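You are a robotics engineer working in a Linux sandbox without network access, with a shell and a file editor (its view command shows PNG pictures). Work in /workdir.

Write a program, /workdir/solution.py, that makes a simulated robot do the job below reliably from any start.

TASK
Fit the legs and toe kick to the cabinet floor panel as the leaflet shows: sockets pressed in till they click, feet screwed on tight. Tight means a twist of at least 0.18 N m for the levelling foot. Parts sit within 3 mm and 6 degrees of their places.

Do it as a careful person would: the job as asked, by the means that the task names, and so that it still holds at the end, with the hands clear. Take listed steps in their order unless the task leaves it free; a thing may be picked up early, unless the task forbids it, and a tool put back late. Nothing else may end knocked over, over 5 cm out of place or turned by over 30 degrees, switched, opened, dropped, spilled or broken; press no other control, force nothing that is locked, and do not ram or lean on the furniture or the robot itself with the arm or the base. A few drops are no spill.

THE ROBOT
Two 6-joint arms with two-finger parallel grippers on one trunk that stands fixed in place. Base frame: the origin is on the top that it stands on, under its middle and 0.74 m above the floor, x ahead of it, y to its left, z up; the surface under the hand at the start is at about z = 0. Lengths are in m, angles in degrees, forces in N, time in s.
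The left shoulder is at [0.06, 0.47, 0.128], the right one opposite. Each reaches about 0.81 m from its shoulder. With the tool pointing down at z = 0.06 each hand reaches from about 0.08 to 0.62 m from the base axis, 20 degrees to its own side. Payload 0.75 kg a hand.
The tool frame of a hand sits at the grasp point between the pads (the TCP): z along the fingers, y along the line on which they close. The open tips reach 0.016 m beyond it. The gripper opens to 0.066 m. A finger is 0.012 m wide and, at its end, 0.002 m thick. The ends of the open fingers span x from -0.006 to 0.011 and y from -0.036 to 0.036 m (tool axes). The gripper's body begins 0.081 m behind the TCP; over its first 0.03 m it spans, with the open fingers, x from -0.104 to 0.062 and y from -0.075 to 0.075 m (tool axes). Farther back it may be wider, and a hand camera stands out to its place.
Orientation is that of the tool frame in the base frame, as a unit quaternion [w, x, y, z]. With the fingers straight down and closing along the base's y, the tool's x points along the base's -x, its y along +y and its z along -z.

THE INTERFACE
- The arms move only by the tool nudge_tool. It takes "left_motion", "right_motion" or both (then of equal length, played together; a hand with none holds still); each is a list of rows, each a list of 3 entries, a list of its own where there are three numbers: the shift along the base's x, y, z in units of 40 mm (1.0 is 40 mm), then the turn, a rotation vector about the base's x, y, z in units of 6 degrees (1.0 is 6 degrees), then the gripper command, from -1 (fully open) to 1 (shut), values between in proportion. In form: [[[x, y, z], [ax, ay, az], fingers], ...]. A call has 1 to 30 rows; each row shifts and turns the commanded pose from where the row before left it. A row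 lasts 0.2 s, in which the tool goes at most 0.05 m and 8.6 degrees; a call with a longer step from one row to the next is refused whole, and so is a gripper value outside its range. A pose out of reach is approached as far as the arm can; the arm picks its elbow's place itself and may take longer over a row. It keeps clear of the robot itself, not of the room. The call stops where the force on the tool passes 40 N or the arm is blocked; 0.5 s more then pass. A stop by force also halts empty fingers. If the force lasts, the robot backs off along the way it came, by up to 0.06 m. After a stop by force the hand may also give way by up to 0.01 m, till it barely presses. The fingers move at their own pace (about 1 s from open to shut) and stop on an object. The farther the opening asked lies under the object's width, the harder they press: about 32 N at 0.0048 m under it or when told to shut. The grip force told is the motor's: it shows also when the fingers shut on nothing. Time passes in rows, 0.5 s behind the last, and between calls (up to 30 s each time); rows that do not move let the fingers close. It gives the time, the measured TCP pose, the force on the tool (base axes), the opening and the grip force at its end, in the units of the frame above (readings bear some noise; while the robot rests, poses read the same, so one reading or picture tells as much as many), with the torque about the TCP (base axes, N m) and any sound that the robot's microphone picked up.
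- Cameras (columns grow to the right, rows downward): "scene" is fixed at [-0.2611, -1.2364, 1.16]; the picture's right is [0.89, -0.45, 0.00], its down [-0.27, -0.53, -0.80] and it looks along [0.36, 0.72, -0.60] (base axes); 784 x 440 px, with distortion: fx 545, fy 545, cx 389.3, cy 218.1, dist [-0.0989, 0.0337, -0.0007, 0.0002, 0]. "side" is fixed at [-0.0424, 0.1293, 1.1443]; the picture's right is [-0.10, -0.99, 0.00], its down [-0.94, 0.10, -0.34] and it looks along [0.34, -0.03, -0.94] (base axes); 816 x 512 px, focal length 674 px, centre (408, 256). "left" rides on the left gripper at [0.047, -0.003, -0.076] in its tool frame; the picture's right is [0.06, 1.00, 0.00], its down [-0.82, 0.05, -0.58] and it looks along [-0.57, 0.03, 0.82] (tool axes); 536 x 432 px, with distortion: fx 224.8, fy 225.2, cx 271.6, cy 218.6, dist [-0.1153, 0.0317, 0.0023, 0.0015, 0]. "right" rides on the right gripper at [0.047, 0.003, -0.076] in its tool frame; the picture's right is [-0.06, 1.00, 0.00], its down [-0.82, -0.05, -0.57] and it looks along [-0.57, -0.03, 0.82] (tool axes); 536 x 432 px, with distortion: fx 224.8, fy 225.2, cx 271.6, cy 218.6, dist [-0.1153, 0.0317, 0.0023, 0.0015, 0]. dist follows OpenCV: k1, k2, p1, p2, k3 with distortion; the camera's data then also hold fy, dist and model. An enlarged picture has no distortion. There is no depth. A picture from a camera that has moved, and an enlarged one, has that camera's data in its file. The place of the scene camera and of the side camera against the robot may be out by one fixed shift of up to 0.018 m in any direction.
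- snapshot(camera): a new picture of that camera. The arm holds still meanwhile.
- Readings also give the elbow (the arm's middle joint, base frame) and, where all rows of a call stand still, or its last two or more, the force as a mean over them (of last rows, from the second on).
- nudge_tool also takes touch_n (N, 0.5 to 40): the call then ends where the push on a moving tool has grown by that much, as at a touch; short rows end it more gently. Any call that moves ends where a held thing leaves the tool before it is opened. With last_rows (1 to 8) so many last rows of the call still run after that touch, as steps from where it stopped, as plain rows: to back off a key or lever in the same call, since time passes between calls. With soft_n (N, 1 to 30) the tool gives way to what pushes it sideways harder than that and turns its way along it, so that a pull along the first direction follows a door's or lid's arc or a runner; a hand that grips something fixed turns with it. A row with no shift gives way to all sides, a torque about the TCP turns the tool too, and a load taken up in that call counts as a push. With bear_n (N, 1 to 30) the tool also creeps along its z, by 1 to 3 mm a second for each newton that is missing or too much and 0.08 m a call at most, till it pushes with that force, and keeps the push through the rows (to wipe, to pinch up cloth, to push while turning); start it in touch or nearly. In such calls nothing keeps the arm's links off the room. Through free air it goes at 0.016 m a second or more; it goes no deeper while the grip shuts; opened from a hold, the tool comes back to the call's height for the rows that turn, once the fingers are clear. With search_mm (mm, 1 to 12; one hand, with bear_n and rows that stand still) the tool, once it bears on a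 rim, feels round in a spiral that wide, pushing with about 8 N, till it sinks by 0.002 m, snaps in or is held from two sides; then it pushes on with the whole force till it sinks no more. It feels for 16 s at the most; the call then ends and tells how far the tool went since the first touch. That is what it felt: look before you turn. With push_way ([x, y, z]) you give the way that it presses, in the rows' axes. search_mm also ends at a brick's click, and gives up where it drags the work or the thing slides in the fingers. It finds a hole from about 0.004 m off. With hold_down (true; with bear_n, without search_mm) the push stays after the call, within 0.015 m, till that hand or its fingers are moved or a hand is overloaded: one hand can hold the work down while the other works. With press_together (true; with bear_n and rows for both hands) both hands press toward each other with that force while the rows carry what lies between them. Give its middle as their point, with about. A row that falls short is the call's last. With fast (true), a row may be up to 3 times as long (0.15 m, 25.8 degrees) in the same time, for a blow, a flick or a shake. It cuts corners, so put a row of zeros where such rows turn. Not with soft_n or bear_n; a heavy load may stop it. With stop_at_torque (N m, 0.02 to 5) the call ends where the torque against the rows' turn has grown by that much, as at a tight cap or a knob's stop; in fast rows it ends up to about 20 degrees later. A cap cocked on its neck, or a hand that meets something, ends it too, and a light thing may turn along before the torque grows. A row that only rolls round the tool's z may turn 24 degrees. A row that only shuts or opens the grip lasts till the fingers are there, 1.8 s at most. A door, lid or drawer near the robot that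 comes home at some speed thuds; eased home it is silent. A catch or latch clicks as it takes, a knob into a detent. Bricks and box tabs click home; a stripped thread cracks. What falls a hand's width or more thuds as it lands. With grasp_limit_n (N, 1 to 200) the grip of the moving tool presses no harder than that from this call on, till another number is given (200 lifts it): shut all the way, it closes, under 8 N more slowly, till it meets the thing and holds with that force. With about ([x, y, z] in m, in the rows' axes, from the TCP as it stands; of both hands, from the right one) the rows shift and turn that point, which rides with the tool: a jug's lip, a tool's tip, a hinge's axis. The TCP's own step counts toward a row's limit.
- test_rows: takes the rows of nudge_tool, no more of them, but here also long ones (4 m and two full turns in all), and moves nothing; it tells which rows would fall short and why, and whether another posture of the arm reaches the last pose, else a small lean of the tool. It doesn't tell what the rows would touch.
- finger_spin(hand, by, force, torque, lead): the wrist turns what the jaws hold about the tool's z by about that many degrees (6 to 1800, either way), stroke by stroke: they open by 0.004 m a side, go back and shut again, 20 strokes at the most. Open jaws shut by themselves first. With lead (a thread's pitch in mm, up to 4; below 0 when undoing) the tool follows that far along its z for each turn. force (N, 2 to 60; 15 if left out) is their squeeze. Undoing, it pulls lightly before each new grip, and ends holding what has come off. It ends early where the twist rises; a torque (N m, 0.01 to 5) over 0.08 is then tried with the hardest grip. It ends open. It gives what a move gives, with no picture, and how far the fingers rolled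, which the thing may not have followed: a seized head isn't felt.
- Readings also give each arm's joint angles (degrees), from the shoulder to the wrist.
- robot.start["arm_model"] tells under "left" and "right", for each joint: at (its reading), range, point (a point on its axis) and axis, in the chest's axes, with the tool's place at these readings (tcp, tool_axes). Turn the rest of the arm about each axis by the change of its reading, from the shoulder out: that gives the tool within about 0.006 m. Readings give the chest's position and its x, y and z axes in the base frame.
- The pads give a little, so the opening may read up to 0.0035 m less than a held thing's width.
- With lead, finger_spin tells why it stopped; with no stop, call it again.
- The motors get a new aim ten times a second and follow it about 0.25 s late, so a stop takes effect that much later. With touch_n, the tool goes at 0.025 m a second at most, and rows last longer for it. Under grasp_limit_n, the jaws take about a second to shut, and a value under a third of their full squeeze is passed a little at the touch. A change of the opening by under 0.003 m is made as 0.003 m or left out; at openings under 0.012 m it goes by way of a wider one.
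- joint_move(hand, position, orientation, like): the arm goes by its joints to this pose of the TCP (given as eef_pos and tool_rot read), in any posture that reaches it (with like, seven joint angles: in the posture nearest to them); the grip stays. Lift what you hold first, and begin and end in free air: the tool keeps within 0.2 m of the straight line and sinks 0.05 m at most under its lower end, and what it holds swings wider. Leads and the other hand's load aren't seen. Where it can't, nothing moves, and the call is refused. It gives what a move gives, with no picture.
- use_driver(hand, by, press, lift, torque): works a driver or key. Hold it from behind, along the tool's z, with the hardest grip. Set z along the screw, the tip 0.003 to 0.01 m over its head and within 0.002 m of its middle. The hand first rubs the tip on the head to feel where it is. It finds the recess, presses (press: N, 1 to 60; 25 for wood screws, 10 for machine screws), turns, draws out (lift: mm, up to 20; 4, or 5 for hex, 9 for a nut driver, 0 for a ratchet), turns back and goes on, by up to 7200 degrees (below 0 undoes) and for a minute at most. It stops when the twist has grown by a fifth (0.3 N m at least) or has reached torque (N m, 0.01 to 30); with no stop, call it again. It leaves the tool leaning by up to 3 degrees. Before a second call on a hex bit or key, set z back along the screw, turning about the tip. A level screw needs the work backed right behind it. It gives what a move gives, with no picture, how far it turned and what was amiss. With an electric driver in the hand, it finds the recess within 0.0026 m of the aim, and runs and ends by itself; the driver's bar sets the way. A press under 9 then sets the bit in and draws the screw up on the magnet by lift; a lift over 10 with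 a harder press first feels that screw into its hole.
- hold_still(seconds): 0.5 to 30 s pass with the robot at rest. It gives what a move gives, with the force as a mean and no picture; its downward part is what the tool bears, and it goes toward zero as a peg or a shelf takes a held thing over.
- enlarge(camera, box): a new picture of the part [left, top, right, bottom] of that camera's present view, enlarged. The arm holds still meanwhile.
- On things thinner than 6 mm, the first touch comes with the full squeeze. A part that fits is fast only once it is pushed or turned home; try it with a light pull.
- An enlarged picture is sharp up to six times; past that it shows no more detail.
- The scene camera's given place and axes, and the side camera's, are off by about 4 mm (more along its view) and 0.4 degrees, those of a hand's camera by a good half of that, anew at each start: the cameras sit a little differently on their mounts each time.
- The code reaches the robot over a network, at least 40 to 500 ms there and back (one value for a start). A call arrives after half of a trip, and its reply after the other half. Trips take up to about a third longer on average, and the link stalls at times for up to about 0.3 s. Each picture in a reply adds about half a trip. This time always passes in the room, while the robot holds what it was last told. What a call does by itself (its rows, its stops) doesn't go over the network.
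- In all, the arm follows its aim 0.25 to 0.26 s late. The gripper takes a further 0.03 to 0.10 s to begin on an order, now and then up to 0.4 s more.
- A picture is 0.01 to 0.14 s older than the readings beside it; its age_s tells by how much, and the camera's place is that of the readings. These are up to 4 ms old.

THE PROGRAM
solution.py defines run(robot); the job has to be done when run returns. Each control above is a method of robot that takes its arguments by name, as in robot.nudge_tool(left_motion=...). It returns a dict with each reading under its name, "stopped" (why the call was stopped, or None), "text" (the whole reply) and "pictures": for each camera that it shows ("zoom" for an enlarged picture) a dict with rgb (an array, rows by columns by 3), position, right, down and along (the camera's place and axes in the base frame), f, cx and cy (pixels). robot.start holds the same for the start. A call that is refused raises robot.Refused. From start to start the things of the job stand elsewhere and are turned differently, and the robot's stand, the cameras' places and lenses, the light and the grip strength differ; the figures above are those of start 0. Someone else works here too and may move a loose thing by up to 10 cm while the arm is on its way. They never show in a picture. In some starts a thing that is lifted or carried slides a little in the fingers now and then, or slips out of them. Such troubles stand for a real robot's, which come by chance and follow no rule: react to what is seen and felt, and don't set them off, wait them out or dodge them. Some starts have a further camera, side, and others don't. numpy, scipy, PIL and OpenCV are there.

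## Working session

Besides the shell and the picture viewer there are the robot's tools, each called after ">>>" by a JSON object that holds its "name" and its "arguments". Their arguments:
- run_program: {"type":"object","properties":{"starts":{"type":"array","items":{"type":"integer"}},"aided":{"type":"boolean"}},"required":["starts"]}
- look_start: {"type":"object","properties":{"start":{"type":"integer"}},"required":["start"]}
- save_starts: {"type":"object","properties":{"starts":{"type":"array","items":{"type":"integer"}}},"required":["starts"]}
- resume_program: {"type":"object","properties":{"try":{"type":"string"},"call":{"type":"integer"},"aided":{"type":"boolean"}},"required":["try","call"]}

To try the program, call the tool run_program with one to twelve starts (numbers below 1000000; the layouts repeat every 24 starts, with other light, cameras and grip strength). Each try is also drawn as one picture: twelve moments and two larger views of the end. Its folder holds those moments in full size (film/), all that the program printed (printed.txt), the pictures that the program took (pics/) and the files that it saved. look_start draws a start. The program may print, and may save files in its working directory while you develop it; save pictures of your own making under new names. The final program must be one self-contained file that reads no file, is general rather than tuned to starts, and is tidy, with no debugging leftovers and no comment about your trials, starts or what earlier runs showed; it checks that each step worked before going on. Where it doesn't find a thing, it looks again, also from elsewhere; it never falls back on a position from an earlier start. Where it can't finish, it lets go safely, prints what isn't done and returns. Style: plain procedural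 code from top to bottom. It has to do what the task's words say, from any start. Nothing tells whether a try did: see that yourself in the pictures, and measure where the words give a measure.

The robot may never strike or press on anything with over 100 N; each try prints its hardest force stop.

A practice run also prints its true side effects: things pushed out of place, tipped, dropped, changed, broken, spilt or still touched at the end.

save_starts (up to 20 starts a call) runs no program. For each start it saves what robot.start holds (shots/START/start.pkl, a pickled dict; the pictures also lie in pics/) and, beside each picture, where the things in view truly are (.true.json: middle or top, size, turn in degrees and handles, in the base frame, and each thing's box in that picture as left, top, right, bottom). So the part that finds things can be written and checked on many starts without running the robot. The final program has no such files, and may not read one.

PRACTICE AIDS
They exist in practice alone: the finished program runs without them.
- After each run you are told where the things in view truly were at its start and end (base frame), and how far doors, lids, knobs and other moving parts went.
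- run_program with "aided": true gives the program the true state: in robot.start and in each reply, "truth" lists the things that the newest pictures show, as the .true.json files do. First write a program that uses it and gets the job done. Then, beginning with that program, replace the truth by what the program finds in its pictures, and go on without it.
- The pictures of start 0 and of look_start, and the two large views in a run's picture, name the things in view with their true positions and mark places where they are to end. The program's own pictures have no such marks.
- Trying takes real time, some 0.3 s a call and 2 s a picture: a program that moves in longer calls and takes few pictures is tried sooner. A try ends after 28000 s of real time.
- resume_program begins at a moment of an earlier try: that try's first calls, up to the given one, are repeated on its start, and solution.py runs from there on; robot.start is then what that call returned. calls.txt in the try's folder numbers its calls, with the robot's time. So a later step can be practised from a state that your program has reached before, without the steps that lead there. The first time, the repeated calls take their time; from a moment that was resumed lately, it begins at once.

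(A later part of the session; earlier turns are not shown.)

```bash
cd /workdir; cat > kin0.py <<'E'
import numpy as np, pickle
from scipy.spatial.transform import Rotation as Rot
J6=[0,1,3,4,5,6]
class Arm:
    def __init__(s,m):
        s.at=np.radians(m['at'])[J6]; s.pt=np.array(m['point'])[J6]+[0,0,0.128]; s.ax=np.array(m['axis'])[J6]
        s.ax/=np.linalg.norm(s.ax,axis=1)[:,None]
        s.T=np.eye(4); s.T[:3,:3]=Rot.from_matrix(np.array(m['tool_axes']).T).as_matrix(); s.T[:3,3]=np.array(m['tcp'])+[0,0,0.128]
    def fk(s,q,full=False):
        M=np.eye(4); P=[];A=[]
        for j in range(6):
            P.append(M[:3,:3]@s.pt[j]+M[:3,3]); A.append(M[:3,:3]@s.ax[j])
            R=Rot.from_rotvec(s.ax[j]*(q[j]-s.at[j])).as_matrix(); X=np.eye(4); X[:3,:3]=R; X[:3,3]=s.pt[j]-R@s.pt[j]
            M=M@X
        T=M@s.T
        if full:
            P=np.array(P);A=np.array(A)
            return T,np.vstack([np.cross(A,T[:3,3]-P).T,A.T]),P,A
        return T
    def ik(s,T,q):
        q=q.copy()
        for i in range(20):
            X,J,_,_=s.fk(q,True); e=np.r_[T[:3,3]-X[:3,3],Rot.from_matrix(T[:3,:3]@X[:3,:3].T).as_rotvec()]
            q+=np.linalg.solve(J,e)
        return q
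def Tof(r,h):
    q=r[h+'_tool_rot']; T=np.eye(4); T[:3,:3]=Rot.from_quat([q[1],q[2],q[3],q[0]]).as_matrix(); T[:3,3]=r[h+'_eef_pos']; return T
E
python3 - <<'E'
from kin0 import *
np.set_printoptions(suppress=True,linewidth=200,precision=2)
st,log,z=pickle.load(open('runs/007_start17/z.pkl','rb'))
for h in ('left','right'):
    A=Arm(st['arm_model'][h])
    T,J,P,Ax=A.fk(np.zeros(6),True); print(h,'zero pose');print(T.round(4).tolist()); print(P.round(4).tolist()); print(Ax.round(4).tolist())
for h,r,z,p,R in log:
    A=Arm(st['arm_model'][h]); q=np.radians(r[h+'_joint angles'])[J6]; T,J,_,_=A.fk(q,True); M=Tof(r,h)
    C=np.eye(4);C[:3,:3]=R;C[:3,3]=p
    qc=A.ik(C,q); qm=A.ik(M,q)
    tau=J.T@np.r_[r[h+'_ft_force'],r[h+'_ft_torque']]
    Rc=np.array([z['right'],z['down'],z['along']]).T
    print(h[0],'fk-read',(T[:3,3]-M[:3,3])*1000,'cmd-q',np.degrees(qc-qm),'tau',tau, 'cam',M[:3,:3].T@(z['position']-M[:3,3])*1000)
E
```

```text
left zero pose
[[1.0, 0.0007, -0.0007, 0.1195], [-0.0007, 1.0, 0.0, 0.47], [0.0007, -0.0, 1.0, 0.9278], [0.0, 0.0, 0.0, 1.0]]
[[0.06, 0.47, 0.08], [0.06, 0.47, 0.128], [0.1195, 0.47, 0.428], [0.1196, 0.47, 0.6281], [0.1195, 0.47, 0.7281], [0.1196, 0.47, 0.8329]]
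[[0.0, 0.0, -1.0], [-0.0, 1.0, 0.0], [-0.0, 1.0, 0.0], [-0.0001, -0.0, -1.0], [-0.0001, 1.0, -0.0001], [-0.0001, -0.0001, -1.0]]
right zero pose
[[1.0, -0.0008, -0.0009, 0.1194], [0.0008, 1.0, 0.0001, -0.4699], [0.0009, -0.0001, 1.0, 0.9278], [0.0, 0.0, 0.0, 1.0]]
[[0.06, -0.47, 0.08], [0.06, -0.47, 0.128], [0.1195, -0.47, 0.428], [0.1196, -0.47, 0.6281], [0.1195, -0.47, 0.7281], [0.1195, -0.47, 0.8329]]
[[0.0, 0.0, 1.0], [0.0001, 1.0, 0.0], [0.0001, 1.0, 0.0], [-0.0001, 0.0001, 1.0], [0.0, 1.0, -0.0], [-0.0, 0.0001, 1.0]]
l fk-read [ 0.21 -0.05 -0.12] cmd-q [ 0.45 -0.19 -0.81 -0.1   0.44  0.58] tau [-0.43 -0.72 -3.9  -0.23 -2.53 -0.12] cam [ 48.15  -1.79 -75.83]
l fk-read [ 0.01 -0.18 -0.07] cmd-q [ 0.27  0.   -1.06 -0.1   0.5   0.51] tau [-0.14  0.33 -1.02 -0.1  -0.97 -0.08] cam [ 48.05  -1.58 -76.23]
l fk-read [-0.11 -0.06 -0.26] cmd-q [ 0.13  0.13 -1.22 -0.04  0.42  0.37] tau [ 0.13  1.39  0.99  0.05 -0.04 -0.01] cam [ 48.05  -1.53 -76.13]
l fk-read [-0.18  0.08  0.46] cmd-q [ 0.04  0.21 -1.02 -0.1   0.25  0.28] tau [0.07 1.6  2.28 0.06 0.8  0.07] cam [ 48.35  -1.48 -75.92]
l fk-read [-0.28  0.28  0.16] cmd-q [-0.07  0.26 -1.05 -0.1   0.22  0.17] tau [0.29 1.83 2.47 0.2  0.88 0.08] cam [ 48.35  -1.38 -75.92]
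l fk-read [ 0.03  0.43 -0.04] cmd-q [ 0.04  0.18 -0.88 -0.1   0.14  0.28] tau [-0.06  0.72 -0.56 -0.06 -0.75  0.  ] cam [ 48.35  -1.38 -75.82]
l fk-read [ 0.03  0.13 -0.34] cmd-q [ 0.17  0.15 -0.78 -0.1   0.07  0.42] tau [-0.14  0.24 -1.51 -0.11 -1.19 -0.05] cam [ 48.25  -1.59 -75.73]
l fk-read [ 0.03  0.13 -0.44] cmd-q [ 0.29  0.06 -0.63 -0.1   0.    0.53] tau [-0.35  0.56 -1.26 -0.18 -1.18 -0.07] cam [ 48.35  -1.59 -75.73]
l fk-read [ 0.13  0.13 -0.54] cmd-q [ 0.39 -0.02 -0.49 -0.1  -0.05  0.52] tau [-0.16 -0.04 -2.24 -0.1  -1.62 -0.06] cam [ 48.35  -1.59 -75.73]
l fk-read [ 0.23  0.13 -0.64] cmd-q [ 0.32 -0.19 -0.22 -0.1  -0.15  0.45] tau [-0.46 -0.39 -2.71 -0.21 -1.78 -0.05] cam [ 48.35  -1.49 -75.63]
l fk-read [ 0.39  0.29 -0.22] cmd-q [ 0.24 -0.22 -0.41 -0.1   0.06  0.36] tau [-0.34 -0.23 -3.58 -0.2  -2.52 -0.05] cam [ 48.25  -1.59 -75.93]
l fk-read [ 0.65 -0.12 -0.22] cmd-q [ 0.17 -0.37 -0.19 -0.1  -0.01  0.3 ] tau [ 0.03 -0.37 -3.25 -0.03 -2.2  -0.05] cam [ 48.25  -1.59 -76.03]
l fk-read [ 0.37  0.1  -0.28] cmd-q [ 0.13 -0.31 -0.22 -0.1  -0.04  0.26] tau [-0.08 -0.39 -3.7   0.   -2.55  0.02] cam [ 48.55  -1.59 -75.72]
l fk-read [ 0.26  0.42 -0.03] cmd-q [ 0.19 -0.1  -0.52 -0.1   0.06  0.31] tau [ 0.17  0.23 -1.82  0.04 -1.5  -0.04] cam [ 48.55  -1.59 -75.82]
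l fk-read [-0.32  0.07 -0.23] cmd-q [ 0.23  0.09 -0.77 -0.1   0.11  0.36] tau [-0.27  0.77 -0.94 -0.1  -1.15 -0.02] cam [ 48.45  -1.59 -75.73]
l fk-read [-0.38  0.18 -0.43] cmd-q [ 0.29  0.31 -1.07 -0.1   0.19  0.42] tau [-0.15  1.32  1.21 -0.07  0.17 -0.05] cam [ 48.45  -1.69 -75.83]
l fk-read [-0.16 -0.16 -0.29] cmd-q [ 0.34  0.5  -1.17 -0.1   0.1   0.47] tau [-0.28  1.49  2.29 -0.18  0.89 -0.07] cam [ 48.35  -1.69 -76.13]
l fk-read [ 0.1  -0.16 -0.24] cmd-q [ 0.31  0.43 -0.96 -0.1  -0.03  0.44] tau [-0.25  1.5   2.58 -0.16  1.12 -0.05] cam [ 48.25  -1.49 -76.03]
l fk-read [ 0.19 -0.33 -0.22] cmd-q [ 0.34  0.44 -1.08 -0.15  0.18  0.47] tau [-0.09  1.2   2.46 -0.02  1.2  -0.03] cam [ 48.35  -1.54 -75.72]
l fk-read [ 0.04  0.14 -0.49] cmd-q [ 0.3   0.47 -1.16 -0.1   0.12  0.43] tau [-0.18  1.23  2.04 -0.15  0.84 -0.11] cam [ 48.15  -1.78 -76.23]
l fk-read [ 0.23 -0.03 -0.38] cmd-q [ 0.31  0.49 -1.3  -0.15  0.35  0.56] tau [-0.32  1.27  1.82 -0.16  0.63 -0.07] cam [ 48.25  -1.93 -76.12]
l fk-read [ 0.43  0.17 -0.58] cmd-q [ 0.28  0.5  -1.09 -0.15  0.13  0.53] tau [ 0.23  1.27  1.73  0.03  0.55 -0.09] cam [ 48.05  -1.63 -75.92]
l fk-read [ 0.55 -0.05  0.51] cmd-q [ 0.23  0.47 -0.82 -0.05 -0.06  0.47] tau [ 0.28  0.56 -0.01  0.07 -0.18 -0.06] cam [ 48.    -1.53 -76.02]
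l fk-read [0.41 0.04 0.5 ] cmd-q [ 0.27  0.47 -0.62 -0.1  -0.16  0.51] tau [-0.29  0.36  0.2  -0.17  0.07 -0.08] cam [ 48.3   -1.49 -76.01]
l fk-read [0.43 0.22 0.4 ] cmd-q [ 0.26  0.51 -0.46 -0.1  -0.09  0.38] tau [-0.63 -0.15 -1.25 -0.35 -0.78 -0.12] cam [ 48.15  -1.4  -75.9 ]
l fk-read [ 0.13  0.38 -0.29] cmd-q [ 0.    0.1  -0.25  0.16  0.21  0.09] tau [ 0.15  0.01 -2.97 -0.18 -2.21 -0.09] cam [ 47.67  -1.22 -75.64]
l fk-read [ 0.49  0.01 -0.05] cmd-q [ 0.14  1.12 -1.36  0.52  0.35 -0.55] tau [-0.71  0.69  3.3  -0.27  2.06  0.12] cam [ 47.86  -1.35 -75.78]
l fk-read [ 0.23  0.03 -0.05] cmd-q [ 0.06 -0.19 -0.33  0.19 -0.22 -0.07] tau [ 0.18  0.02 -3.41 -0.1  -2.39 -0.08] cam [ 47.78  -1.32 -76.08]
l fk-read [0.02 0.06 0.18] cmd-q [ 0.38  0.17  0.25 -1.08 -0.78 -0.56] tau [0.2  0.88 3.33 0.12 2.23 0.03] cam [ 48.66  -3.01 -75.77]
l fk-read [-0.06 -0.08  0.28] cmd-q [-0.18  0.19 -0.   -0.21 -0.21  0.1 ] tau [ 0.28  0.07 -2.4   0.2  -1.52 -0.09] cam [ 48.24  -1.65 -76.08]
l fk-read [-0.09 -0.26  0.15] cmd-q [ 0.06  0.89 -1.51  0.55  0.47  0.12] tau [-0.74  1.36  4.08  0.04  3.24 -0.09] cam [ 47.53  -1.56 -76.27]
l fk-read [0.46 0.23 0.03] cmd-q [ 0.63 -1.18 -0.16 -1.33 -0.81  0.09] tau [ 0.38  1.96  0.38  0.11 -0.88  0.1 ] cam [ 48.54  -3.52 -75.66]
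l fk-read [0.06 0.08 0.38] cmd-q [ 0.45 -1.47  1.14 -1.16 -1.94 -0.13] tau [-0.84 -0.19 -3.48 -0.02 -2.64  0.09] cam [ 48.45  -3.67 -75.78]
l fk-read [-0.11  0.07 -0.5 ] cmd-q [ 0.44  0.08 -1.07 -0.4   0.47  0.85] tau [-0.28  1.16 -0.31 -0.23 -0.95 -0.1 ] cam [ 48.31  -2.03 -76.13]
l fk-read [ 0.12 -0.01  0.38] cmd-q [-0.45 -0.15 -0.38  0.91 -0.   -0.28] tau [-0.04  0.42 -2.93  0.   -2.29 -0.11] cam [ 47.33  -1.18 -75.86]
l fk-read [ 0.04 -0.01 -0.23] cmd-q [-0.02  0.86 -0.79  0.26  0.13 -0.62] tau [0.12 0.89 3.28 0.09 1.95 0.1 ] cam [ 48.36  -1.71 -76.28]
l fk-read [-0.05 -0.08 -0.03] cmd-q [ 0.62  0.2  -0.18 -1.36 -0.84  0.48] tau [0.06 1.11 3.63 0.29 2.43 0.1 ] cam [ 48.63  -3.   -76.26]
l fk-read [ 0.15  0.16 -0.16] cmd-q [ 0.39  1.15 -1.77  0.02  0.45  0.46] tau [-0.16  1.41  4.12 -0.18  3.17 -0.12] cam [ 47.98  -1.62 -75.99]
l fk-read [ 0.2  -0.09 -0.26] cmd-q [ 0.4   0.32 -0.85 -0.28  0.09  0.55] tau [ 0.18 -0.27 -3.65  0.17 -2.4  -0.02] cam [ 48.43  -1.47 -76.02]
l fk-read [ 0.01 -0.24  0.08] cmd-q [-0.22  0.06 -0.57  0.71 -0.29 -0.03] tau [ 0.06  1.53  1.41 -0.24  0.1  -0.07] cam [ 47.76  -1.41 -75.46]
l fk-read [-0.32 -0.05 -0.18] cmd-q [ 0.75  0.44  0.78 -1.26 -1.53  0.55] tau [-0.49 -1.63 -0.99 -0.2   0.24  0.06] cam [ 48.22  -3.73 -75.38]
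l fk-read [ 0.15 -0.38  0.16] cmd-q [ 0.03  0.09 -0.07 -0.25 -0.41  0.35] tau [ 0.18 -0.02 -2.9   0.12 -1.9  -0.08] cam [ 48.5   -1.62 -76.06]
l fk-read [ 0.42  0.03 -0.1 ] cmd-q [ 0.79  0.95 -0.94 -1.04 -0.18 -0.03] tau [-0.35  0.8   3.27  0.09  2.04  0.11] cam [ 48.76  -2.68 -75.96]
r fk-read [ 0.34 -0.13  0.4 ] cmd-q [-0.12  0.49 -1.02  0.28  0.3   0.05] tau [-0.41  0.73  3.42 -0.2   2.09 -0.11] cam [ 47.54   2.44 -75.61]
r fk-read [ 0.05 -0.24  0.31] cmd-q [ 0.88 -0.55  0.51 -1.02 -0.54  0.73] tau [ 0.02 -0.1  -2.94  0.01 -1.82  0.11] cam [ 47.79   3.13 -75.52]
r fk-read [-0.07 -0.03 -0.19] cmd-q [-0.05  0.27 -1.06 -0.13  0.41  0.64] tau [ 0.35  1.26  4.12 -0.34  2.59 -0.12] cam [ 47.92   2.72 -75.67]
r fk-read [ 0.13  0.12 -0.1 ] cmd-q [ 0.01 -0.7   0.21  0.65 -0.41  0.04] tau [ 0.24 -0.19 -3.47  0.04 -2.16 -0.1 ] cam [ 47.54   2.38 -75.56]
r fk-read [-0.56  0.25  0.08] cmd-q [ 0.23  0.62 -1.15 -0.92 -0.12  0.72] tau [0.51 0.81 3.5  0.05 2.09 0.09] cam [ 47.66   3.21 -75.87]
r fk-read [-0.1   0.37  0.08] cmd-q [ 0.2   0.72 -1.12  0.37 -0.15  0.38] tau [-0.55  0.92  3.73  0.04  2.02 -0.09] cam [ 47.74   2.63 -75.77]
r fk-read [-0.34  0.16  0.37] cmd-q [ 0.3  -0.12 -0.58 -1.13 -0.29  0.31] tau [0.03 1.22 2.91 0.17 1.69 0.1 ] cam [ 47.44   3.18 -75.76]
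r fk-read [ 0.3   0.3  -0.39] cmd-q [-0.03  0.15 -0.66  0.73 -0.01 -0.02] tau [-0.04  1.    3.17 -0.17  1.89 -0.11] cam [ 47.21   2.7  -75.39]
r fk-read [0.28 0.03 0.76] cmd-q [-0.12  0.1  -0.75  0.22  0.53 -0.37] tau [-0.02  0.21 -2.61  0.1  -1.7   0.09] cam [ 47.45   2.84 -75.71]
r fk-read [0.26 0.03 0.18] cmd-q [ 0.69  0.76 -1.84 -0.62  0.7   0.25] tau [ 0.13  0.9   3.78 -0.34  2.17  0.13] cam [ 47.37   2.97 -75.41]
r fk-read [-0.13  0.4  -0.12] cmd-q [-0.35  0.52 -1.99  0.15  1.    0.4 ] tau [ 0.43  1.01  2.79  0.13  1.65 -0.11] cam [ 47.53   2.7  -75.53]
r fk-read [-0.21  0.38  0.56] cmd-q [ 0.53 -0.44 -0.35 -0.67  0.19 -0.08] tau [-0.   -0.17 -3.38  0.12 -2.19  0.1 ] cam [ 47.38   3.07 -75.67]
r fk-read [ 0.27 -0.18  0.21] cmd-q [-0.05  0.38 -1.23  0.53  0.08  0.04] tau [-0.13  1.29  4.09  0.11  2.35 -0.12] cam [ 47.61   2.4  -75.67]
r fk-read [ 0.34 -0.12 -0.26] cmd-q [-0.23 -1.32  0.64  1.14 -0.99 -0.47] tau [-0.69 -0.7  -3.91 -0.42 -2.39 -0.13] cam [ 46.89   2.2  -75.62]
r fk-read [ 0.14 -0.02  0.49] cmd-q [-0.36  0.87 -1.66 -0.03  0.84 -0.29] tau [ 0.04  1.06  3.36 -0.1   1.63  0.13] cam [ 47.59   2.77 -75.56]
r fk-read [0.25 0.13 0.23] cmd-q [-0.16 -0.44  0.14  0.56 -0.53  0.07] tau [-0.14 -0.63 -2.44 -0.37 -1.25 -0.11] cam [ 47.49   2.19 -75.57]
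r fk-read [ 0.1  -0.    0.03] cmd-q [ 0.04  0.65 -1.55 -0.47  0.41  0.07] tau [ 0.65  0.44  3.07 -0.07  1.82  0.1 ] cam [ 47.5    3.15 -75.42]
r fk-read [-0.09  0.19  0.24] cmd-q [-0.62  0.79 -0.65  0.47  0.21 -0.17] tau [ 0.38 -1.19 -1.08  0.09 -0.21 -0.07] cam [ 47.54   2.45 -75.46]
r fk-read [0.2  0.   0.23] cmd-q [-0.41 -0.34 -0.46  1.09 -0.03 -0.65] tau [-0.58  0.09 -2.77 -0.25 -1.82 -0.11] cam [ 47.08   2.32 -75.19]
```

```bash
cd /workdir; cat > /tmp/h.py <<'E'
import pickle,cv2,numpy as np
np.set_printoptions(suppress=True,linewidth=200,precision=2)
for s in (12,17,20):
    st,log,z=pickle.load(open(f'/workdir/runs/007_start{s}/z.pkl','rb'))
    im=z['rgb'].astype(np.float32); b=im[:,:,2]
    t=[t for t in st['truth'] if 'panel' in t['name']][0]; a=np.radians(t['yaw']); Rp=np.array([[np.cos(a),-np.sin(a)],[np.sin(a),np.cos(a)]])
    R=np.array([z['right'],z['down'],z['along']])
    def pr(P):
        q=(P-z['position'])@R.T; return q[:,:2]/q[:,2:]*z['f']+[z['cx'],z['cy']]
    C=np.array([[-.17,-.14],[.17,-.14],[.17,.14],[-.17,.14]])
    U=pr(np.c_[C@Rp.T+t['centre'][:2],np.full(4,.018)])
    from scipy.ndimage import map_coordinates as mc
    lines=[]
    for i in range(4):
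        p,q=U[i],U[(i+1)%4]; d=(q-p)/np.linalg.norm(q-p); n=np.array([d[1],-d[0]]); 
        if n@(p-U.mean(0))<0:n=-n
        pts=[]
        for f in np.linspace(.1,.9,60):
            o=p+f*(q-p); k=np.arange(-30,30,.1); v=mc(b,(o[None]+k[:,None]*n)[:,::-1].T,order=3); g=-(v[10:]-v[:-10]); j=np.argmax(g); pts.append(o+(k[j]+.5)*n)
        l=cv2.fitLine(np.float32(pts),cv2.DIST_HUBER,0,.01,.01).ravel(); lines.append(np.cross([l[2],l[3],1],[l[2]+l[0],l[3]+l[1],1]))
    V=np.array([np.cross(lines[i-1],lines[i]) for i in range(4)]); V=V[:,:2]/V[:,2:]
    H=cv2.getPerspectiveTransform(np.float32(V),np.float32((C+[.17,.14])*4000))
    w=cv2.warpPerspective(z['rgb'],H,(1360,1120),flags=cv2.INTER_CUBIC); cv2.imwrite('/workdir/v/a.png',w[::2,::2,::-1])
    g=w[:,:,2]; n,l,stt,ce=cv2.connectedComponentsWithStats((g<np.median(g)*0.68).astype(np.uint8))
    print(s,(V-U).round(1).tolist(),[(np.round(ce[i]/4-[170,140],1).tolist(),round(float(np.sqrt(stt[i,4]/np.pi)/2),1)) for i in range(1,n) if 450<stt[i,4]<1500])
E
python3 /tmp/h.py
```

```text
12 [[-3.8, 3.3], [-4.9, -2.4], [-9.0, -2.0], [-8.0, 3.2]] [([-140.9, -113.9], 8.2), ([-108.9, -113.9], 8.3), ([109.0, -114.0], 8.4), ([140.9, -114.0], 8.3), ([108.9, -82.0], 8.3), ([-140.9, -82.0], 8.3), ([-108.9, -82.0], 8.2), ([140.9, -82.0], 8.3), ([-22.3, -54.8], 6.1), ([-14.1, -54.7], 6.0), ([-15.9, -38.8], 6.4), ([11.1, -38.8], 7.1), ([20.9, -38.8], 7.1), ([-30.9, -38.8], 7.5), ([30.1, -38.5], 7.2), ([-140.9, -4.2], 8.3), ([-109.0, -4.2], 8.3), ([108.9, -4.2], 8.3), ([140.9, -4.2], 8.4), ([-140.9, 27.8], 8.3), ([-108.9, 27.7], 8.3), ([108.9, 27.8], 8.4), ([140.9, 27.7], 8.4)]
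17 [[1.4, 0.9], [-2.6, 1.1], [-2.2, 3.8], [1.4, 3.7]] [([-140.9, -113.9], 8.3), ([-108.9, -113.9], 8.3), ([108.9, -114.0], 8.3), ([140.9, -114.0], 8.3), ([-140.9, -81.9], 8.3), ([-108.9, -82.0], 8.3), ([108.9, -82.0], 8.3), ([140.9, -82.0], 8.2), ([-22.4, -54.7], 6.1), ([-14.0, -54.7], 6.1), ([2.6, -54.4], 6.2), ([22.6, -54.7], 6.3), ([-30.9, -38.8], 7.5), ([-5.7, -38.1], 6.2), ([11.2, -38.7], 7.1), ([20.9, -38.8], 7.2), ([30.1, -38.6], 7.3), ([-15.9, -38.8], 6.3), ([-140.9, -4.1], 8.4), ([-108.9, -4.1], 8.4), ([108.9, -4.1], 8.3), ([140.9, -4.2], 8.3), ([-140.8, 27.9], 8.4), ([-108.9, 27.9], 8.3), ([108.9, 27.8], 8.4), ([141.0, 27.8], 8.3)]
20 [[3.2, 14.0], [-0.4, 12.5], [-1.9, 15.2], [1.8, 16.4]] [([140.9, -114.0], 8.5), ([-140.8, -113.9], 8.3), ([-108.9, -113.9], 8.3), ([108.9, -113.9], 8.4), ([-140.8, -82.0], 8.4), ([-108.8, -82.0], 8.3), ([108.9, -82.0], 8.4), ([140.9, -82.0], 8.4), ([-22.3, -54.8], 6.0), ([-15.8, -38.9], 6.2), ([11.2, -38.8], 7.0), ([21.0, -38.8], 7.1), ([30.2, -38.5], 7.3), ([-30.8, -38.9], 7.4), ([-140.8, -4.2], 8.3), ([-108.9, -4.1], 8.4), ([108.9, -4.2], 8.5), ([140.9, -4.2], 8.5), ([-140.8, 27.8], 8.3), ([-108.9, 27.8], 8.3), ([108.9, 27.7], 8.5), ([140.9, 27.8], 8.5)]
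```

View /workdir/v/a.png

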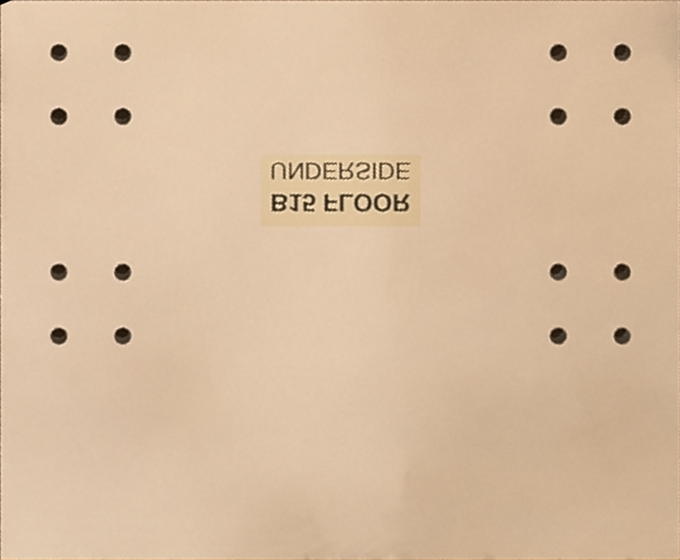

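```bash
cd /workdir; cat > an1.py <<'E'
from kin0 import *
import cv2
from scipy.optimize import least_squares
np.set_printoptions(suppress=True,linewidth=200,precision=2)
HO=np.array([[sx*.125+a*.016,y+b*.016,.018] for sx in(-1,1) for y in(-.098,.012) for a in(-1,1) for b in(-1,1)])
def X(v):
    T=np.eye(4);T[:3,:3]=Rot.from_rotvec(v[3:]).as_matrix();T[:3,3]=v[:3];return T
def camT(z):
    T=np.eye(4);T[:3,:3]=Rot.from_matrix(np.array([z['right'],z['down'],z['along']]).T).as_matrix();T[:3,3]=z['position'];return T
def blobs(z):
    g=z['rgb'][:,:,2].astype(np.float32); bg=cv2.morphologyEx(g,cv2.MORPH_CLOSE,np.ones((21,21)))
    r=g/np.maximum(bg,1); n,l,s,c=cv2.connectedComponentsWithStats(((r<.62)&(bg>110)).astype(np.uint8)); out=[]
    for i in range(1,n):
        x,y,w,h,a=s[i]
        if 8<a<300 and a>.55*w*h and x>3 and y>3 and x+w<g.shape[1]-3 and y+h<g.shape[0]-3:
            m=cv2.dilate((l[y-3:y+h+3,x-3:x+w+3]==i).astype(np.uint8),np.ones((3,3)))>0
            ww=np.clip((1-r[y-3:y+h+3,x-3:x+w+3]-.1)/.45,0,1)*m; yy,xx=np.mgrid[y-3:y+h+3,x-3:x+w+3]
            out.append([(ww*xx).sum()/ww.sum(),(ww*yy).sum()/ww.sum()])
    return np.array(out)
def pr(z,T,P):
    q=(P-T[:3,3])@T[:3,:3]; return q[:,:2]/q[:,2:]*z['f']+[z['cx'],z['cy']]
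if __name__=='__main__':
  D={}
  for s in (12,17,20):
    st,log,zz=pickle.load(open(f'runs/007_start{s}/z.pkl','rb'))
    t=[t for t in st['truth'] if 'panel' in t['name']][0]; TP=X(np.r_[t['centre'][:2],0,0,0,np.radians(t['yaw'])]); H=HO@TP[:3,:3].T+TP[:3,3]
    D[s]=[]
    for h,r,z,p,R in log:
        B=blobs(z); C=camT(z); best=(0,None)
        if len(B)<5: continue
        U=pr(z,C,H)
        for b in B:
            for j in range(16):
                if np.linalg.norm(b-U[j])>50: continue
                a=C[:3,:3]@np.r_[(b-[z['cx'],z['cy']])/z['f'],1]; a/=np.linalg.norm(a); e=H[j]-C[:3,3]; e/=np.linalg.norm(e)
                T=C.copy(); T[:3,:3]=Rot.from_rotvec(np.cross(a,e)).as_matrix()@C[:3,:3]
                for th in (12,7,4,2):
                    d=np.linalg.norm(pr(z,T,H)[:,None]-B[None],axis=2); k=d.argmin(1); ok=d.min(1)<th
                    if ok.sum()<5: break
                    T0=T; o=least_squares(lambda v:np.r_[(pr(z,T0@X(v),H[ok])-B[k[ok]]).ravel(),v*th*10],np.zeros(6),max_nfev=5); T=T0@X(o.x)
                else:
                    if ok.sum()>best[0]: best=(ok.sum(),T,ok,k)
            if best[0]>=10:break
        if best[0]<6: continue
        _,T0,ok,k=best
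        o=least_squares(lambda v:(pr(z,T0@X(v),H[ok])-B[k[ok]]).ravel(),np.zeros(6)); T=T0@X(o.x)
        D[s].append((h,r,{a:b for a,b in z.items() if a!='rgb'},T,np.where(ok)[0],B[k[ok]],p,R))
        if s==17: print(s,h,ok.sum(),round(np.sqrt((o.fun**2).mean()),2),(T[:3,3]-C[:3,3])*1000,np.degrees(Rot.from_matrix(T[:3,:3]@C[:3,:3].T).as_rotvec()))
    D[s]=(st['arm_model'],TP,D[s])
  pickle.dump(D,open('an1.pkl','wb'))
E
python3 an1.py
```

```text
17 left 11 0.07 [ 1.65 -4.09 -4.09] [ 2.26 -3.29 -0.47]
17 left 11 0.08 [ 1.72 -4.23 -4.25] [ 2.23 -3.26 -0.47]
17 left 11 0.12 [ 1.75 -4.3  -3.98] [ 2.25 -3.27 -0.48]
17 left 11 0.04 [ 1.67 -4.22 -4.09] [ 2.26 -3.32 -0.48]
17 left 11 0.05 [ 1.56 -4.2  -4.13] [ 2.26 -3.34 -0.49]
17 left 11 0.05 [ 1.55 -4.14 -4.14] [ 2.25 -3.34 -0.49]
17 left 11 0.05 [ 1.47 -4.33 -4.11] [ 2.28 -3.33 -0.47]
17 left 11 0.05 [ 1.58 -4.31 -4.08] [ 2.27 -3.31 -0.46]
17 left 11 0.05 [ 1.59 -4.2  -4.17] [ 2.26 -3.31 -0.46]
17 left 11 0.06 [ 1.36 -4.28 -4.17] [ 2.26 -3.36 -0.47]
17 left 11 0.06 [ 1.73 -4.23 -4.13] [ 2.25 -3.3  -0.47]
17 left 11 0.07 [ 1.86 -4.22 -4.12] [ 2.25 -3.26 -0.47]
17 left 11 0.09 [ 1.86 -4.16 -3.97] [ 2.27 -3.3  -0.46]
17 left 11 0.08 [ 1.9  -4.13 -4.01] [ 2.26 -3.3  -0.47]
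17 left 11 0.08 [ 2.12 -4.08 -3.82] [ 2.26 -3.22 -0.47]
17 left 11 0.08 [ 1.97 -4.1  -3.93] [ 2.26 -3.26 -0.47]
17 left 11 0.04 [ 1.59 -4.26 -4.09] [ 2.23 -3.33 -0.47]
17 left 11 0.04 [ 1.74 -4.32 -4.01] [ 2.26 -3.29 -0.48]
17 left 11 0.05 [ 1.77 -4.36 -3.95] [ 2.26 -3.28 -0.47]
17 left 11 0.11 [ 2.06 -4.14 -4.2 ] [ 2.24 -3.21 -0.45]
17 left 11 0.04 [ 1.74 -4.16 -4.33] [ 2.25 -3.31 -0.44]
17 left 11 0.04 [ 2.03 -4.48 -3.88] [ 2.28 -3.22 -0.44]
17 left 11 0.04 [ 1.52 -4.39 -4.19] [ 2.25 -3.34 -0.43]
17 left 11 0.05 [ 1.68 -4.38 -4.09] [ 2.24 -3.3  -0.44]
17 left 11 0.06 [ 1.34 -4.34 -4.1 ] [ 2.26 -3.35 -0.44]
17 left 6 0.3 [ 6.73  6.44 -2.  ] [-0.71 -2.33 -0.78]
17 left 8 0.02 [ 2.07 -3.68 -4.15] [ 2.19 -3.43 -0.57]
17 left 10 0.06 [ 1.96 -3.75 -3.49] [ 1.66 -3.41 -0.67]
17 left 13 0.04 [-0.34 -7.11 -2.46] [ 2.07 -3.59  0.45]
17 left 11 0.03 [ 3.25 -3.54 -3.87] [ 2.33 -2.93 -0.69]
17 left 6 0.02 [ 0.46 -4.65 -3.19] [ 2.05 -3.19  0.53]
17 left 15 0.05 [-1.08 -7.35 -0.83] [ 2.18 -3.27  0.41]
17 left 9 0.03 [-1.1  -7.11 -0.68] [ 2.96 -2.78 -0.08]
17 left 7 0.03 [ 3.15 -4.83 -2.33] [ 2.6  -2.83 -0.02]
17 left 7 0.03 [ 1.16 -1.52 -5.34] [ 2.57 -2.57 -0.68]
17 left 12 0.04 [ 2.49 -4.02 -4.4 ] [ 1.96 -3.33  0.02]
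17 left 12 0.04 [ 0.52 -7.73  0.46] [ 2.48 -3.11  0.18]
17 left 10 0.03 [-0.13 -5.15 -4.47] [ 2.29 -3.11  0.47]
17 left 12 0.04 [ 2.21 -4.2  -3.8 ] [ 1.81 -3.19 -0.84]
17 left 9 0.04 [ 2.13 -2.91 -5.21] [ 2.6  -3.04 -0.38]
17 left 15 0.04 [-0.28 -7.52  0.47] [ 1.56 -3.68 -0.31]
17 left 14 0.04 [ 3.66 -4.09 -3.04] [ 2.1  -2.99 -0.43]
17 left 9 0.03 [ 0.47 -6.88 -2.21] [ 2.11 -3.68  0.17]
17 right 7 0.21 [11.21 14.38  6.44] [-4.67 -3.82  6.09]
17 right 11 0.04 [ 3.52  2.82 -4.08] [-3.55 -4.02  4.87]
17 right 8 0.03 [ 3.86 -1.02 -2.24] [-2.49 -4.29  6.12]
17 right 10 0.04 [7.69 5.05 1.27] [-4.05 -4.3   6.34]
17 right 12 0.08 [ 5.08  0.65 -1.58] [-2.76 -4.76  5.95]
17 right 15 0.03 [5.48 7.82 3.53] [-4.18 -4.05  5.04]
17 right 10 0.05 [ 2.77  1.61 -3.51] [-2.76 -4.57  4.88]
17 right 10 0.04 [ 5.11 -1.73 -2.96] [-4.33 -4.71  5.95]
17 right 9 0.63 [ 11.44 -13.88   4.21] [ 3.12 -3.02  5.62]
17 right 12 0.04 [ 3.8   2.08 -3.18] [-3.36 -4.    5.11]
17 right 7 0.03 [-24.5    4.93   0.92] [-3.17 -4.06  6.16]
17 right 10 0.06 [ 2.    0.81 -3.12] [-3.71 -4.56  5.05]
17 right 8 0.39 [-10.05  -1.12 -18.41] [-3.5  -7.62  6.56]
17 right 8 0.02 [ 4.46  0.51 -3.18] [-2.34 -4.21  5.47]
17 right 8 0.02 [ 1.84  0.27 -0.7 ] [-2.7  -4.66  5.76]
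17 right 8 0.04 [ 7.57  3.   -0.75] [-3.44 -4.45  5.35]
17 right 7 0.32 [ -1.76 -11.04  -4.36] [-0.62 -4.72  6.78]
```

```bash
cd /workdir; cat > an2.py <<'E'
from an1 import *
D=pickle.load(open('an1.pkl','rb'))
MOUNT={}
def grav(A,q):
    T,J,P,Ax=A.fk(q,True)
    pts=[(1,(P[1]+P[2])/2,.8),(2,(P[2]+P[3])/2,.5),(3,(P[3]+P[4])/2,.4),(4,(P[4]+P[5])/2,.2),(5,P[5]+.02*T[:3,2]-.02*T[:3,0],.7)]
    return np.array([sum(np.cross(c-P[j],[0,0,-9.81*m])@Ax[j] for k,c,m in pts if k>=j) for j in range(6)])
for s in D:
  am,TP,L=D[s]
  for h in('left','right'):
    A=Arm(am[h]); LL=[l for l in L if l[0]==h]
    LL=[l for l in LL if np.sqrt(((pr(l[2],l[3],(HO@TP[:3,:3].T+TP[:3,3])[l[4]])-l[5])**2).mean())<.13 and len(l[4])>7]
    if h=='left': LL=LL[:1]+LL[-17:]
    Ms=np.array([np.linalg.inv(Tof(l[1],h))@camT(l[2]) for l in LL]); M=np.eye(4); M[:3,3]=np.median(Ms[:,:3,3],0); M[:3,:3]=Rot.from_matrix(Ms[:,:3,:3]).mean().as_matrix()
    if s==12: print(h,M.round(5).tolist())
    Q=[A.ik(camT(l[2])@np.linalg.inv(M),np.radians(l[1][h+'_joint angles'])[J6]) for l in LL]
    G=[grav(A,q) for q in Q]
    def cmdq(l,q):
        C=np.eye(4);C[:3,:3]=l[7];C[:3,3]=l[6]; return A.ik(C,q)
    for mode in (0,1,2):
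        def res(v,pri=True):
            o=[]
            for l,q,g in zip(LL,Q,G):
                dq=v[:6].copy()
                if mode>=1: dq+=v[15:21]*g
                if mode>=2: dq+=v[21:27]*np.tanh(g/.03)
                T=X(np.r_[v[12:14],0,0,0,v[14]])@A.fk(q+dq)@X(v[6:12])@M
                o.append(np.r_[(T[:3,3]-l[3][:3,3])/.0003,Rot.from_matrix(T[:3,:3]@l[3][:3,:3].T).as_rotvec()/.0015])
            return np.r_[np.ravel(o),v[:6]/.05,v[6:9]/.002,v[9:12]/.004,v[12:14]/.001,v[14]/.01,v[15:21]/.02,v[21:27]/.01] if pri else np.array(o)
        o=least_squares(res,np.zeros(27)); r=res(o.x,False)*([.3]*3+[.086]*3); v=o.x
        print(s,h,mode,len(LL),'rms',np.sqrt((r**2).mean(0)),'off',np.degrees(v[:6]),'mount',v[6:9]*1000,np.degrees(v[9:12]),'flex',np.degrees(v[15:21]),np.degrees(v[21:27]) if mode==2 else '')
print(np.array(G).round(2)[:5])
E
python3 an2.py
```

```text
left [[0.0603, -0.81688, -0.57364, 0.04823], [0.99818, 0.04886, 0.03535, -0.00316], [-0.00085, -0.57473, 0.81834, -0.0759], [0.0, 0.0, 0.0, 1.0]]
12 left 0 18 rms [0.57 0.31 0.24 0.09 0.12 0.03] off [-1.01  0.09 -0.04  0.82  1.55 -1.37] mount [-0.32 -1.11  1.47] [0.01 0.19 0.01] flex [0. 0. 0. 0. 0. 0.] 
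12 left 1 18 rms [0.58 0.31 0.23 0.08 0.11 0.03] off [-0.98  0.3   0.45  0.82  1.47 -1.38] mount [-0.11 -1.08  1.06] [0.01 0.24 0.01] flex [ 0.   -0.02 -0.12 -0.44 -0.04 -0.27] 
12 left 2 18 rms [0.58 0.32 0.23 0.08 0.11 0.03] off [-0.98  0.28  0.43  0.82  1.46 -1.38] mount [-0.11 -1.09  1.03] [0.01 0.24 0.01] flex [-0.   -0.02 -0.12 -0.5   0.01  0.03] [ 0.    0.01  0.02  0.01 -0.01 -0.03]
right [[-0.05908, -0.81631, -0.57458, 0.04713], [0.99825, -0.04873, -0.03341, 0.00248], [-0.00073, -0.57555, 0.81777, -0.07549], [0.0, 0.0, 0.0, 1.0]]
12 right 0 14 rms [0.3  0.36 0.4  0.1  0.12 0.03] off [ 0.23  0.26  0.19 -1.45  0.25 -0.19] mount [-3.1   1.49  2.49] [-0.03 -0.24 -0.  ] flex [0. 0. 0. 0. 0. 0.] 
12 right 1 14 rms [0.32 0.36 0.3  0.07 0.09 0.05] off [ 0.25  0.62  1.54 -1.47  0.06 -0.24] mount [-2.79  1.5   1.47] [-0.05 -0.13 -0.  ] flex [ 0.   -0.03 -0.31 -0.6  -0.43 -0.45] 
12 right 2 14 rms [0.33 0.36 0.3  0.07 0.08 0.04] off [ 0.25  0.59  1.46 -1.47  0.05 -0.24] mount [-2.79  1.51  1.41] [-0.05 -0.13 -0.  ] flex [ 0.   -0.03 -0.3  -0.64 -0.74 -0.04] [ 0.    0.02  0.06  0.01  0.05 -0.04]
17 left 0 18 rms [0.46 0.19 0.24 0.04 0.1  0.03] off [ 1.25  0.46 -0.47 -3.84  0.59  1.44] mount [-2.64  0.15  0.47] [-0.08 -0.07 -0.01] flex [0. 0. 0. 0. 0. 0.] 
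17 left 1 18 rms [0.46 0.19 0.23 0.03 0.1  0.03] off [ 1.26  0.61 -0.14 -3.84  0.57  1.43] mount [-2.61  0.16  0.34] [-0.08 -0.05 -0.01] flex [-0.   -0.01 -0.09 -0.1   0.12 -0.15] 
17 left 2 18 rms [0.46 0.19 0.23 0.03 0.1  0.03] off [ 1.26  0.58 -0.12 -3.84  0.57  1.43] mount [-2.61  0.16  0.33] [-0.08 -0.05 -0.01] flex [ 0.   -0.01 -0.09 -0.08  0.16  0.02] [ 0.    0.02 -0.   -0.   -0.01 -0.02]
17 right 0 12 rms [0.45 0.48 0.14 0.12 0.12 0.06] off [ 1.49  0.24  0.03 -5.54  0.37 -3.02] mount [-1.47 -1.11 -1.35] [ 0.07 -0.01 -0.02] flex [0. 0. 0. 0. 0. 0.] 
17 right 1 12 rms [0.43 0.42 0.24 0.11 0.1  0.06] off [ 1.43 -0.26  0.04 -5.54  0.41 -3.  ] mount [-1.3  -1.14 -0.97] [ 0.06 -0.02 -0.02] flex [-0.    0.06  0.03  0.09 -0.03 -0.3 ] 
17 right 2 12 rms [0.43 0.43 0.23 0.1  0.1  0.06] off [ 1.43 -0.25  0.09 -5.54  0.39 -3.  ] mount [-1.29 -1.14 -1.04] [ 0.06 -0.02 -0.02] flex [-0.    0.05  0.02  0.08 -0.16 -0.  ] [-0.   -0.01  0.   -0.01  0.02 -0.04]
20 left 0 18 rms [0.32 0.31 0.37 0.07 0.09 0.03] off [-0.44  0.15 -0.2   1.07  0.95 -1.22] mount [ 1.71  1.71 -1.32] [-0.24  0.12  0.01] flex [0. 0. 0. 0. 0. 0.] 
20 left 1 18 rms [0.31 0.3  0.36 0.07 0.08 0.03] off [-0.41  0.39 -0.76  1.08  0.9  -1.22] mount [ 1.81  1.75 -1.7 ] [-0.25  0.15  0.01] flex [-0.   -0.02  0.13 -0.27 -0.32 -0.64] 
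20 left 2 18 rms [0.32 0.29 0.35 0.07 0.08 0.03] off [-0.42  0.37 -0.72  1.08  0.89 -1.22] mount [ 1.81  1.74 -1.76] [-0.25  0.15  0.01] flex [ 0.   -0.02  0.13 -0.3  -0.17 -0.  ] [-0.    0.01 -0.03  0.01 -0.02 -0.06]
20 right 0 15 rms [0.32 0.34 0.33 0.1  0.09 0.05] off [-0.09 -0.29  0.46 -1.17  0.29  0.72] mount [ 1.66 -0.34 -3.51] [ 0.32 -0.    0.  ] flex [0. 0. 0. 0. 0. 0.] 
20 right 1 15 rms [0.32 0.33 0.29 0.1  0.08 0.05] off [-0.1  -0.62 -0.39 -1.18  0.31  0.71] mount [ 1.75 -0.34 -3.28] [0.32 0.02 0.  ] flex [ 0.    0.04  0.21 -0.09 -0.33  0.3 ] 
20 right 2 15 rms [0.33 0.33 0.29 0.09 0.08 0.05] off [-0.1  -0.59 -0.39 -1.18  0.32  0.71] mount [ 1.78 -0.32 -3.28] [0.32 0.02 0.  ] flex [-0.    0.03  0.21 -0.04 -0.52  0.06] [ 0.   -0.02 -0.02 -0.01  0.03  0.03]
[[ 0.    7.72  4.15  0.13  0.05 -0.  ]
 [ 0.    9.31  4.   -0.07  0.05  0.01]
 [ 0.    7.67  3.96  0.19 -0.13 -0.03]
 [ 0.    7.69  4.36 -0.12  0.29  0.  ]
 [ 0.    7.84  4.13  0.25  0.03 -0.01]]
```

```bash
cd /workdir; cat > kin1.py <<'E'
import numpy as np
from scipy.spatial.transform import Rotation as Rot
J6=[0,1,3,4,5,6]
def geo(h):
    s=1 if h=='left' else -1
    P=np.array([[.06,0,.08],[.06,0,.128],[.11955,0,.428],[.11955,0,.628],[.11955,0,.728],[.11955,0,.8328],[.11955,0,.9278]])+[0,.47*s,0]
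    A=np.array([[0,0,-s],[0,1,0],[0,1,0],[0,0,-s],[0,1,0],[0,0,-s]],float)
    return P,A
def fk(h,q):
    P0,A0=geo(h); R=np.eye(3); p=P0[0].copy(); P=[];A=[]
    for j in range(6):
        P.append(p);A.append(R@A0[j]); R=R@Rot.from_rotvec(A0[j]*q[j]).as_matrix(); p=p+R@(P0[j+1]-P0[j])
    T=np.eye(4);T[:3,:3]=R;T[:3,3]=p; P=np.array(P);A=np.array(A)
    return T,np.vstack([np.cross(A,p-P).T,A.T]),P,A
def dif(A,B): return np.r_[A[:3,3]-B[:3,3],Rot.from_matrix(A[:3,:3]@B[:3,:3].T).as_rotvec()]
def ik(h,T,q):
    q=q.copy()
    for i in range(8):
        X,J,_,_=fk(h,q); q+=np.linalg.solve(J,dif(T,X))
    return q
def Tof(r,h):
    q=r[h+'_tool_rot']; T=np.eye(4); T[:3,:3]=Rot.from_quat([q[1],q[2],q[3],q[0]]).as_matrix(); T[:3,3]=r[h+'_eef_pos']; return T
def qof(r,h):
    q0=np.radians(r[h+'_joint angles'])[J6]; X,J,_,_=fk(h,q0); w=np.r_[[1/1e-4]*3,[1/8e-4]*3]
    return q0+np.linalg.lstsq(np.vstack([J*w[:,None],np.eye(6)/6e-4]),np.r_[dif(Tof(r,h),X)*w,np.zeros(6)],rcond=None)[0]
E
cat kin1.py > solution.py; cat >> solution.py <<'E'
import pickle
def run(robot):
    H=('left','right'); qc={h:qof(robot.start,h) for h in H}; cmd={h:Tof(robot.start,h) for h in H}; log=[]
    def go(seq):
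        m={}
        for h in H:
            rows=[]
            for q in seq[h]:
                T=fk(h,q)[0]; d=dif(T,cmd[h]); cmd[h]=T; qc[h]=q
                rows.append([list(d[:3]/.04),list(np.degrees(d[3:])/6),-1])
            m[h+'_motion']=rows
        r=robot.nudge_tool(**m); log.append((seq,{k:v for k,v in r.items() if k!='pictures'})); return r
    rng=np.random.default_rng(2)
    q0={}
    for h,s in zip(H,(1,-1)):
        T=np.diag([-1.,1,-1,1]); T[:3,3]=[.35,s*.2,.2]; q0[h]=ik(h,T,qc[h])
    go({h:[qc[h]+(q0[h]-qc[h])*(i+1)/12 for i in range(12)] for h in H})
    for i in range(4): go({h:[qc[h]] for h in H})
    for i in range(70):
        seq={}
        for h in H:
            a=rng.choice([.3,.8,1.6])
            q=qc[h]+np.radians(rng.uniform(-1,1,6))*a-.15*(qc[h]-q0[h])
            seq[h]=[q]
        go(seq)
        if i%2: go({h:[qc[h]] for h in H})
    out=[]
    for h in H:
        T=fk(h,q0[h])[0]; q=Rot.from_matrix(T[:3,:3]).as_quat()
        r=robot.joint_move(hand=h,position=list(T[:3,3]),orientation=[q[3],q[0],q[1],q[2]]); out.append((h,T,r))
    r=robot.hold_still(seconds=2); out.append((None,None,r))
    pickle.dump((log,out,{k:v for k,v in robot.start.items() if k!='pictures'}),open('z.pkl','wb'))
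E
```

```text
(no output)
```

>>> {"name": "run_program", "arguments": {"starts": [17,20]}}

```text
start 17: the program ran to its end; ended at 113 s after 113 calls; force stops 0; side effects: none; picture: runs/008_start17/film.png
truly, at the start (base frame, m): cabinet floor panel middle [0.32, -0.036, 0.009], turned -90.0 degrees; square leg middle [0.498, -0.222, 0.044], turned 11.0 degrees; square leg middle [0.203, -0.415, 0.044], turned 59.0 degrees; square leg middle [0.142, -0.176, 0.044], turned 26.0 degrees; square leg middle [0.466, -0.444, 0.044], turned 172.0 degrees; toe kick clip middle [0.3, 0.47, 0.015], turned -94.0 degrees; toe kick clip middle [0.436, 0.249, 0.015], turned 168.0 degrees; toe kick board middle [0.38, 0.37, 0.056], turned 0.0 degrees; leg socket middle [0.086, 0.146, 0.018], turned 40.0 degrees; levelling foot middle [0.345, -0.276, 0.018], turned -2.0 degrees; leg socket middle [0.251, 0.18, 0.018], turned 173.0 degrees; levelling foot middle [0.303, -0.471, 0.018], turned -98.0 degrees; leg socket middle [0.356, 0.204, 0.018], turned -84.0 degrees; levelling foot middle [0.427, -0.376, 0.018], turned 9.0 degrees; leg socket middle [0.312, 0.309, 0.018], turned -90.0 degrees; levelling foot middle [0.587, -0.264, 0.018], turned -80.0 degrees
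truly, at the end (base frame, m): cabinet floor panel middle [0.32, -0.036, 0.009], turned -90.0 degrees; square leg middle [0.498, -0.222, 0.044], turned 11.0 degrees; square leg middle [0.203, -0.415, 0.044], turned 59.0 degrees; square leg middle [0.142, -0.176, 0.044], turned 26.0 degrees; square leg middle [0.466, -0.444, 0.044], turned 172.0 degrees; toe kick clip middle [0.3, 0.47, 0.015], turned -94.0 degrees; toe kick clip middle [0.436, 0.249, 0.015], turned 168.0 degrees; toe kick board middle [0.38, 0.37, 0.056], turned 0.0 degrees; leg socket middle [0.086, 0.146, 0.018], turned 40.0 degrees; levelling foot middle [0.345, -0.276, 0.018], turned -2.0 degrees; leg socket middle [0.251, 0.18, 0.018], turned 173.0 degrees; levelling foot middle [0.303, -0.471, 0.018], turned -98.0 degrees; leg socket middle [0.356, 0.204, 0.018], turned -84.0 degrees; levelling foot middle [0.427, -0.376, 0.018], turned 9.0 degrees; leg socket middle [0.312, 0.309, 0.018], turned -90.0 degrees; levelling foot middle [0.587, -0.264, 0.018], turned -80.0 degrees

start 20: the program ran to its end; ended at 111 s after 113 calls; force stops 0; side effects: none; picture: runs/008_start20/film.png
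truly, at the start (base frame, m): cabinet floor panel middle [0.341, 0.048, 0.009], turned -91.0 degrees; square leg middle [0.148, -0.221, 0.044], turned 140.0 degrees; square leg middle [0.084, -0.265, 0.044], turned -171.0 degrees; square leg middle [0.523, 0.036, 0.044], turned -57.0 degrees; square leg middle [0.203, -0.163, 0.044], turned -144.0 degrees; toe kick clip middle [0.497, 0.308, 0.015], turned 136.0 degrees; toe kick clip middle [0.496, 0.397, 0.015], turned -126.0 degrees; toe kick board middle [0.38, 0.47, 0.056], turned 0.0 degrees; leg socket middle [0.145, 0.251, 0.018], turned -100.0 degrees; levelling foot middle [0.364, -0.464, 0.018], turned -47.0 degrees; leg socket middle [0.269, 0.273, 0.018], turned -172.0 degrees; levelling foot middle [0.59, -0.171, 0.018], turned 178.0 degrees; leg socket middle [0.336, 0.588, 0.018], turned -6.0 degrees; levelling foot middle [0.279, -0.177, 0.018], turned -98.0 degrees; leg socket middle [0.396, 0.292, 0.018], turned 0.0 degrees; levelling foot middle [0.387, -0.265, 0.018], turned 130.0 degrees
truly, at the end (base frame, m): cabinet floor panel middle [0.341, 0.048, 0.009], turned -91.0 degrees; square leg middle [0.148, -0.221, 0.044], turned 140.0 degrees; square leg middle [0.084, -0.265, 0.044], turned -171.0 degrees; square leg middle [0.523, 0.036, 0.044], turned -57.0 degrees; square leg middle [0.203, -0.163, 0.044], turned -144.0 degrees; toe kick clip middle [0.497, 0.308, 0.015], turned 136.0 degrees; toe kick clip middle [0.496, 0.397, 0.015], turned -126.0 degrees; toe kick board middle [0.38, 0.47, 0.056], turned 0.0 degrees; leg socket middle [0.145, 0.251, 0.018], turned -100.0 degrees; levelling foot middle [0.364, -0.464, 0.018], turned -47.0 degrees; leg socket middle [0.269,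 0.273, 0.018], turned -172.0 degrees; levelling foot middle [0.59, -0.171, 0.018], turned 178.0 degrees; leg socket middle [0.336, 0.588, 0.018], turned -6.0 degrees; levelling foot middle [0.279, -0.177, 0.018], turned -98.0 degrees; leg socket middle [0.396, 0.292, 0.018], turned 0.0 degrees; levelling foot middle [0.387, -0.265, 0.018], turned 130.0 degrees
```

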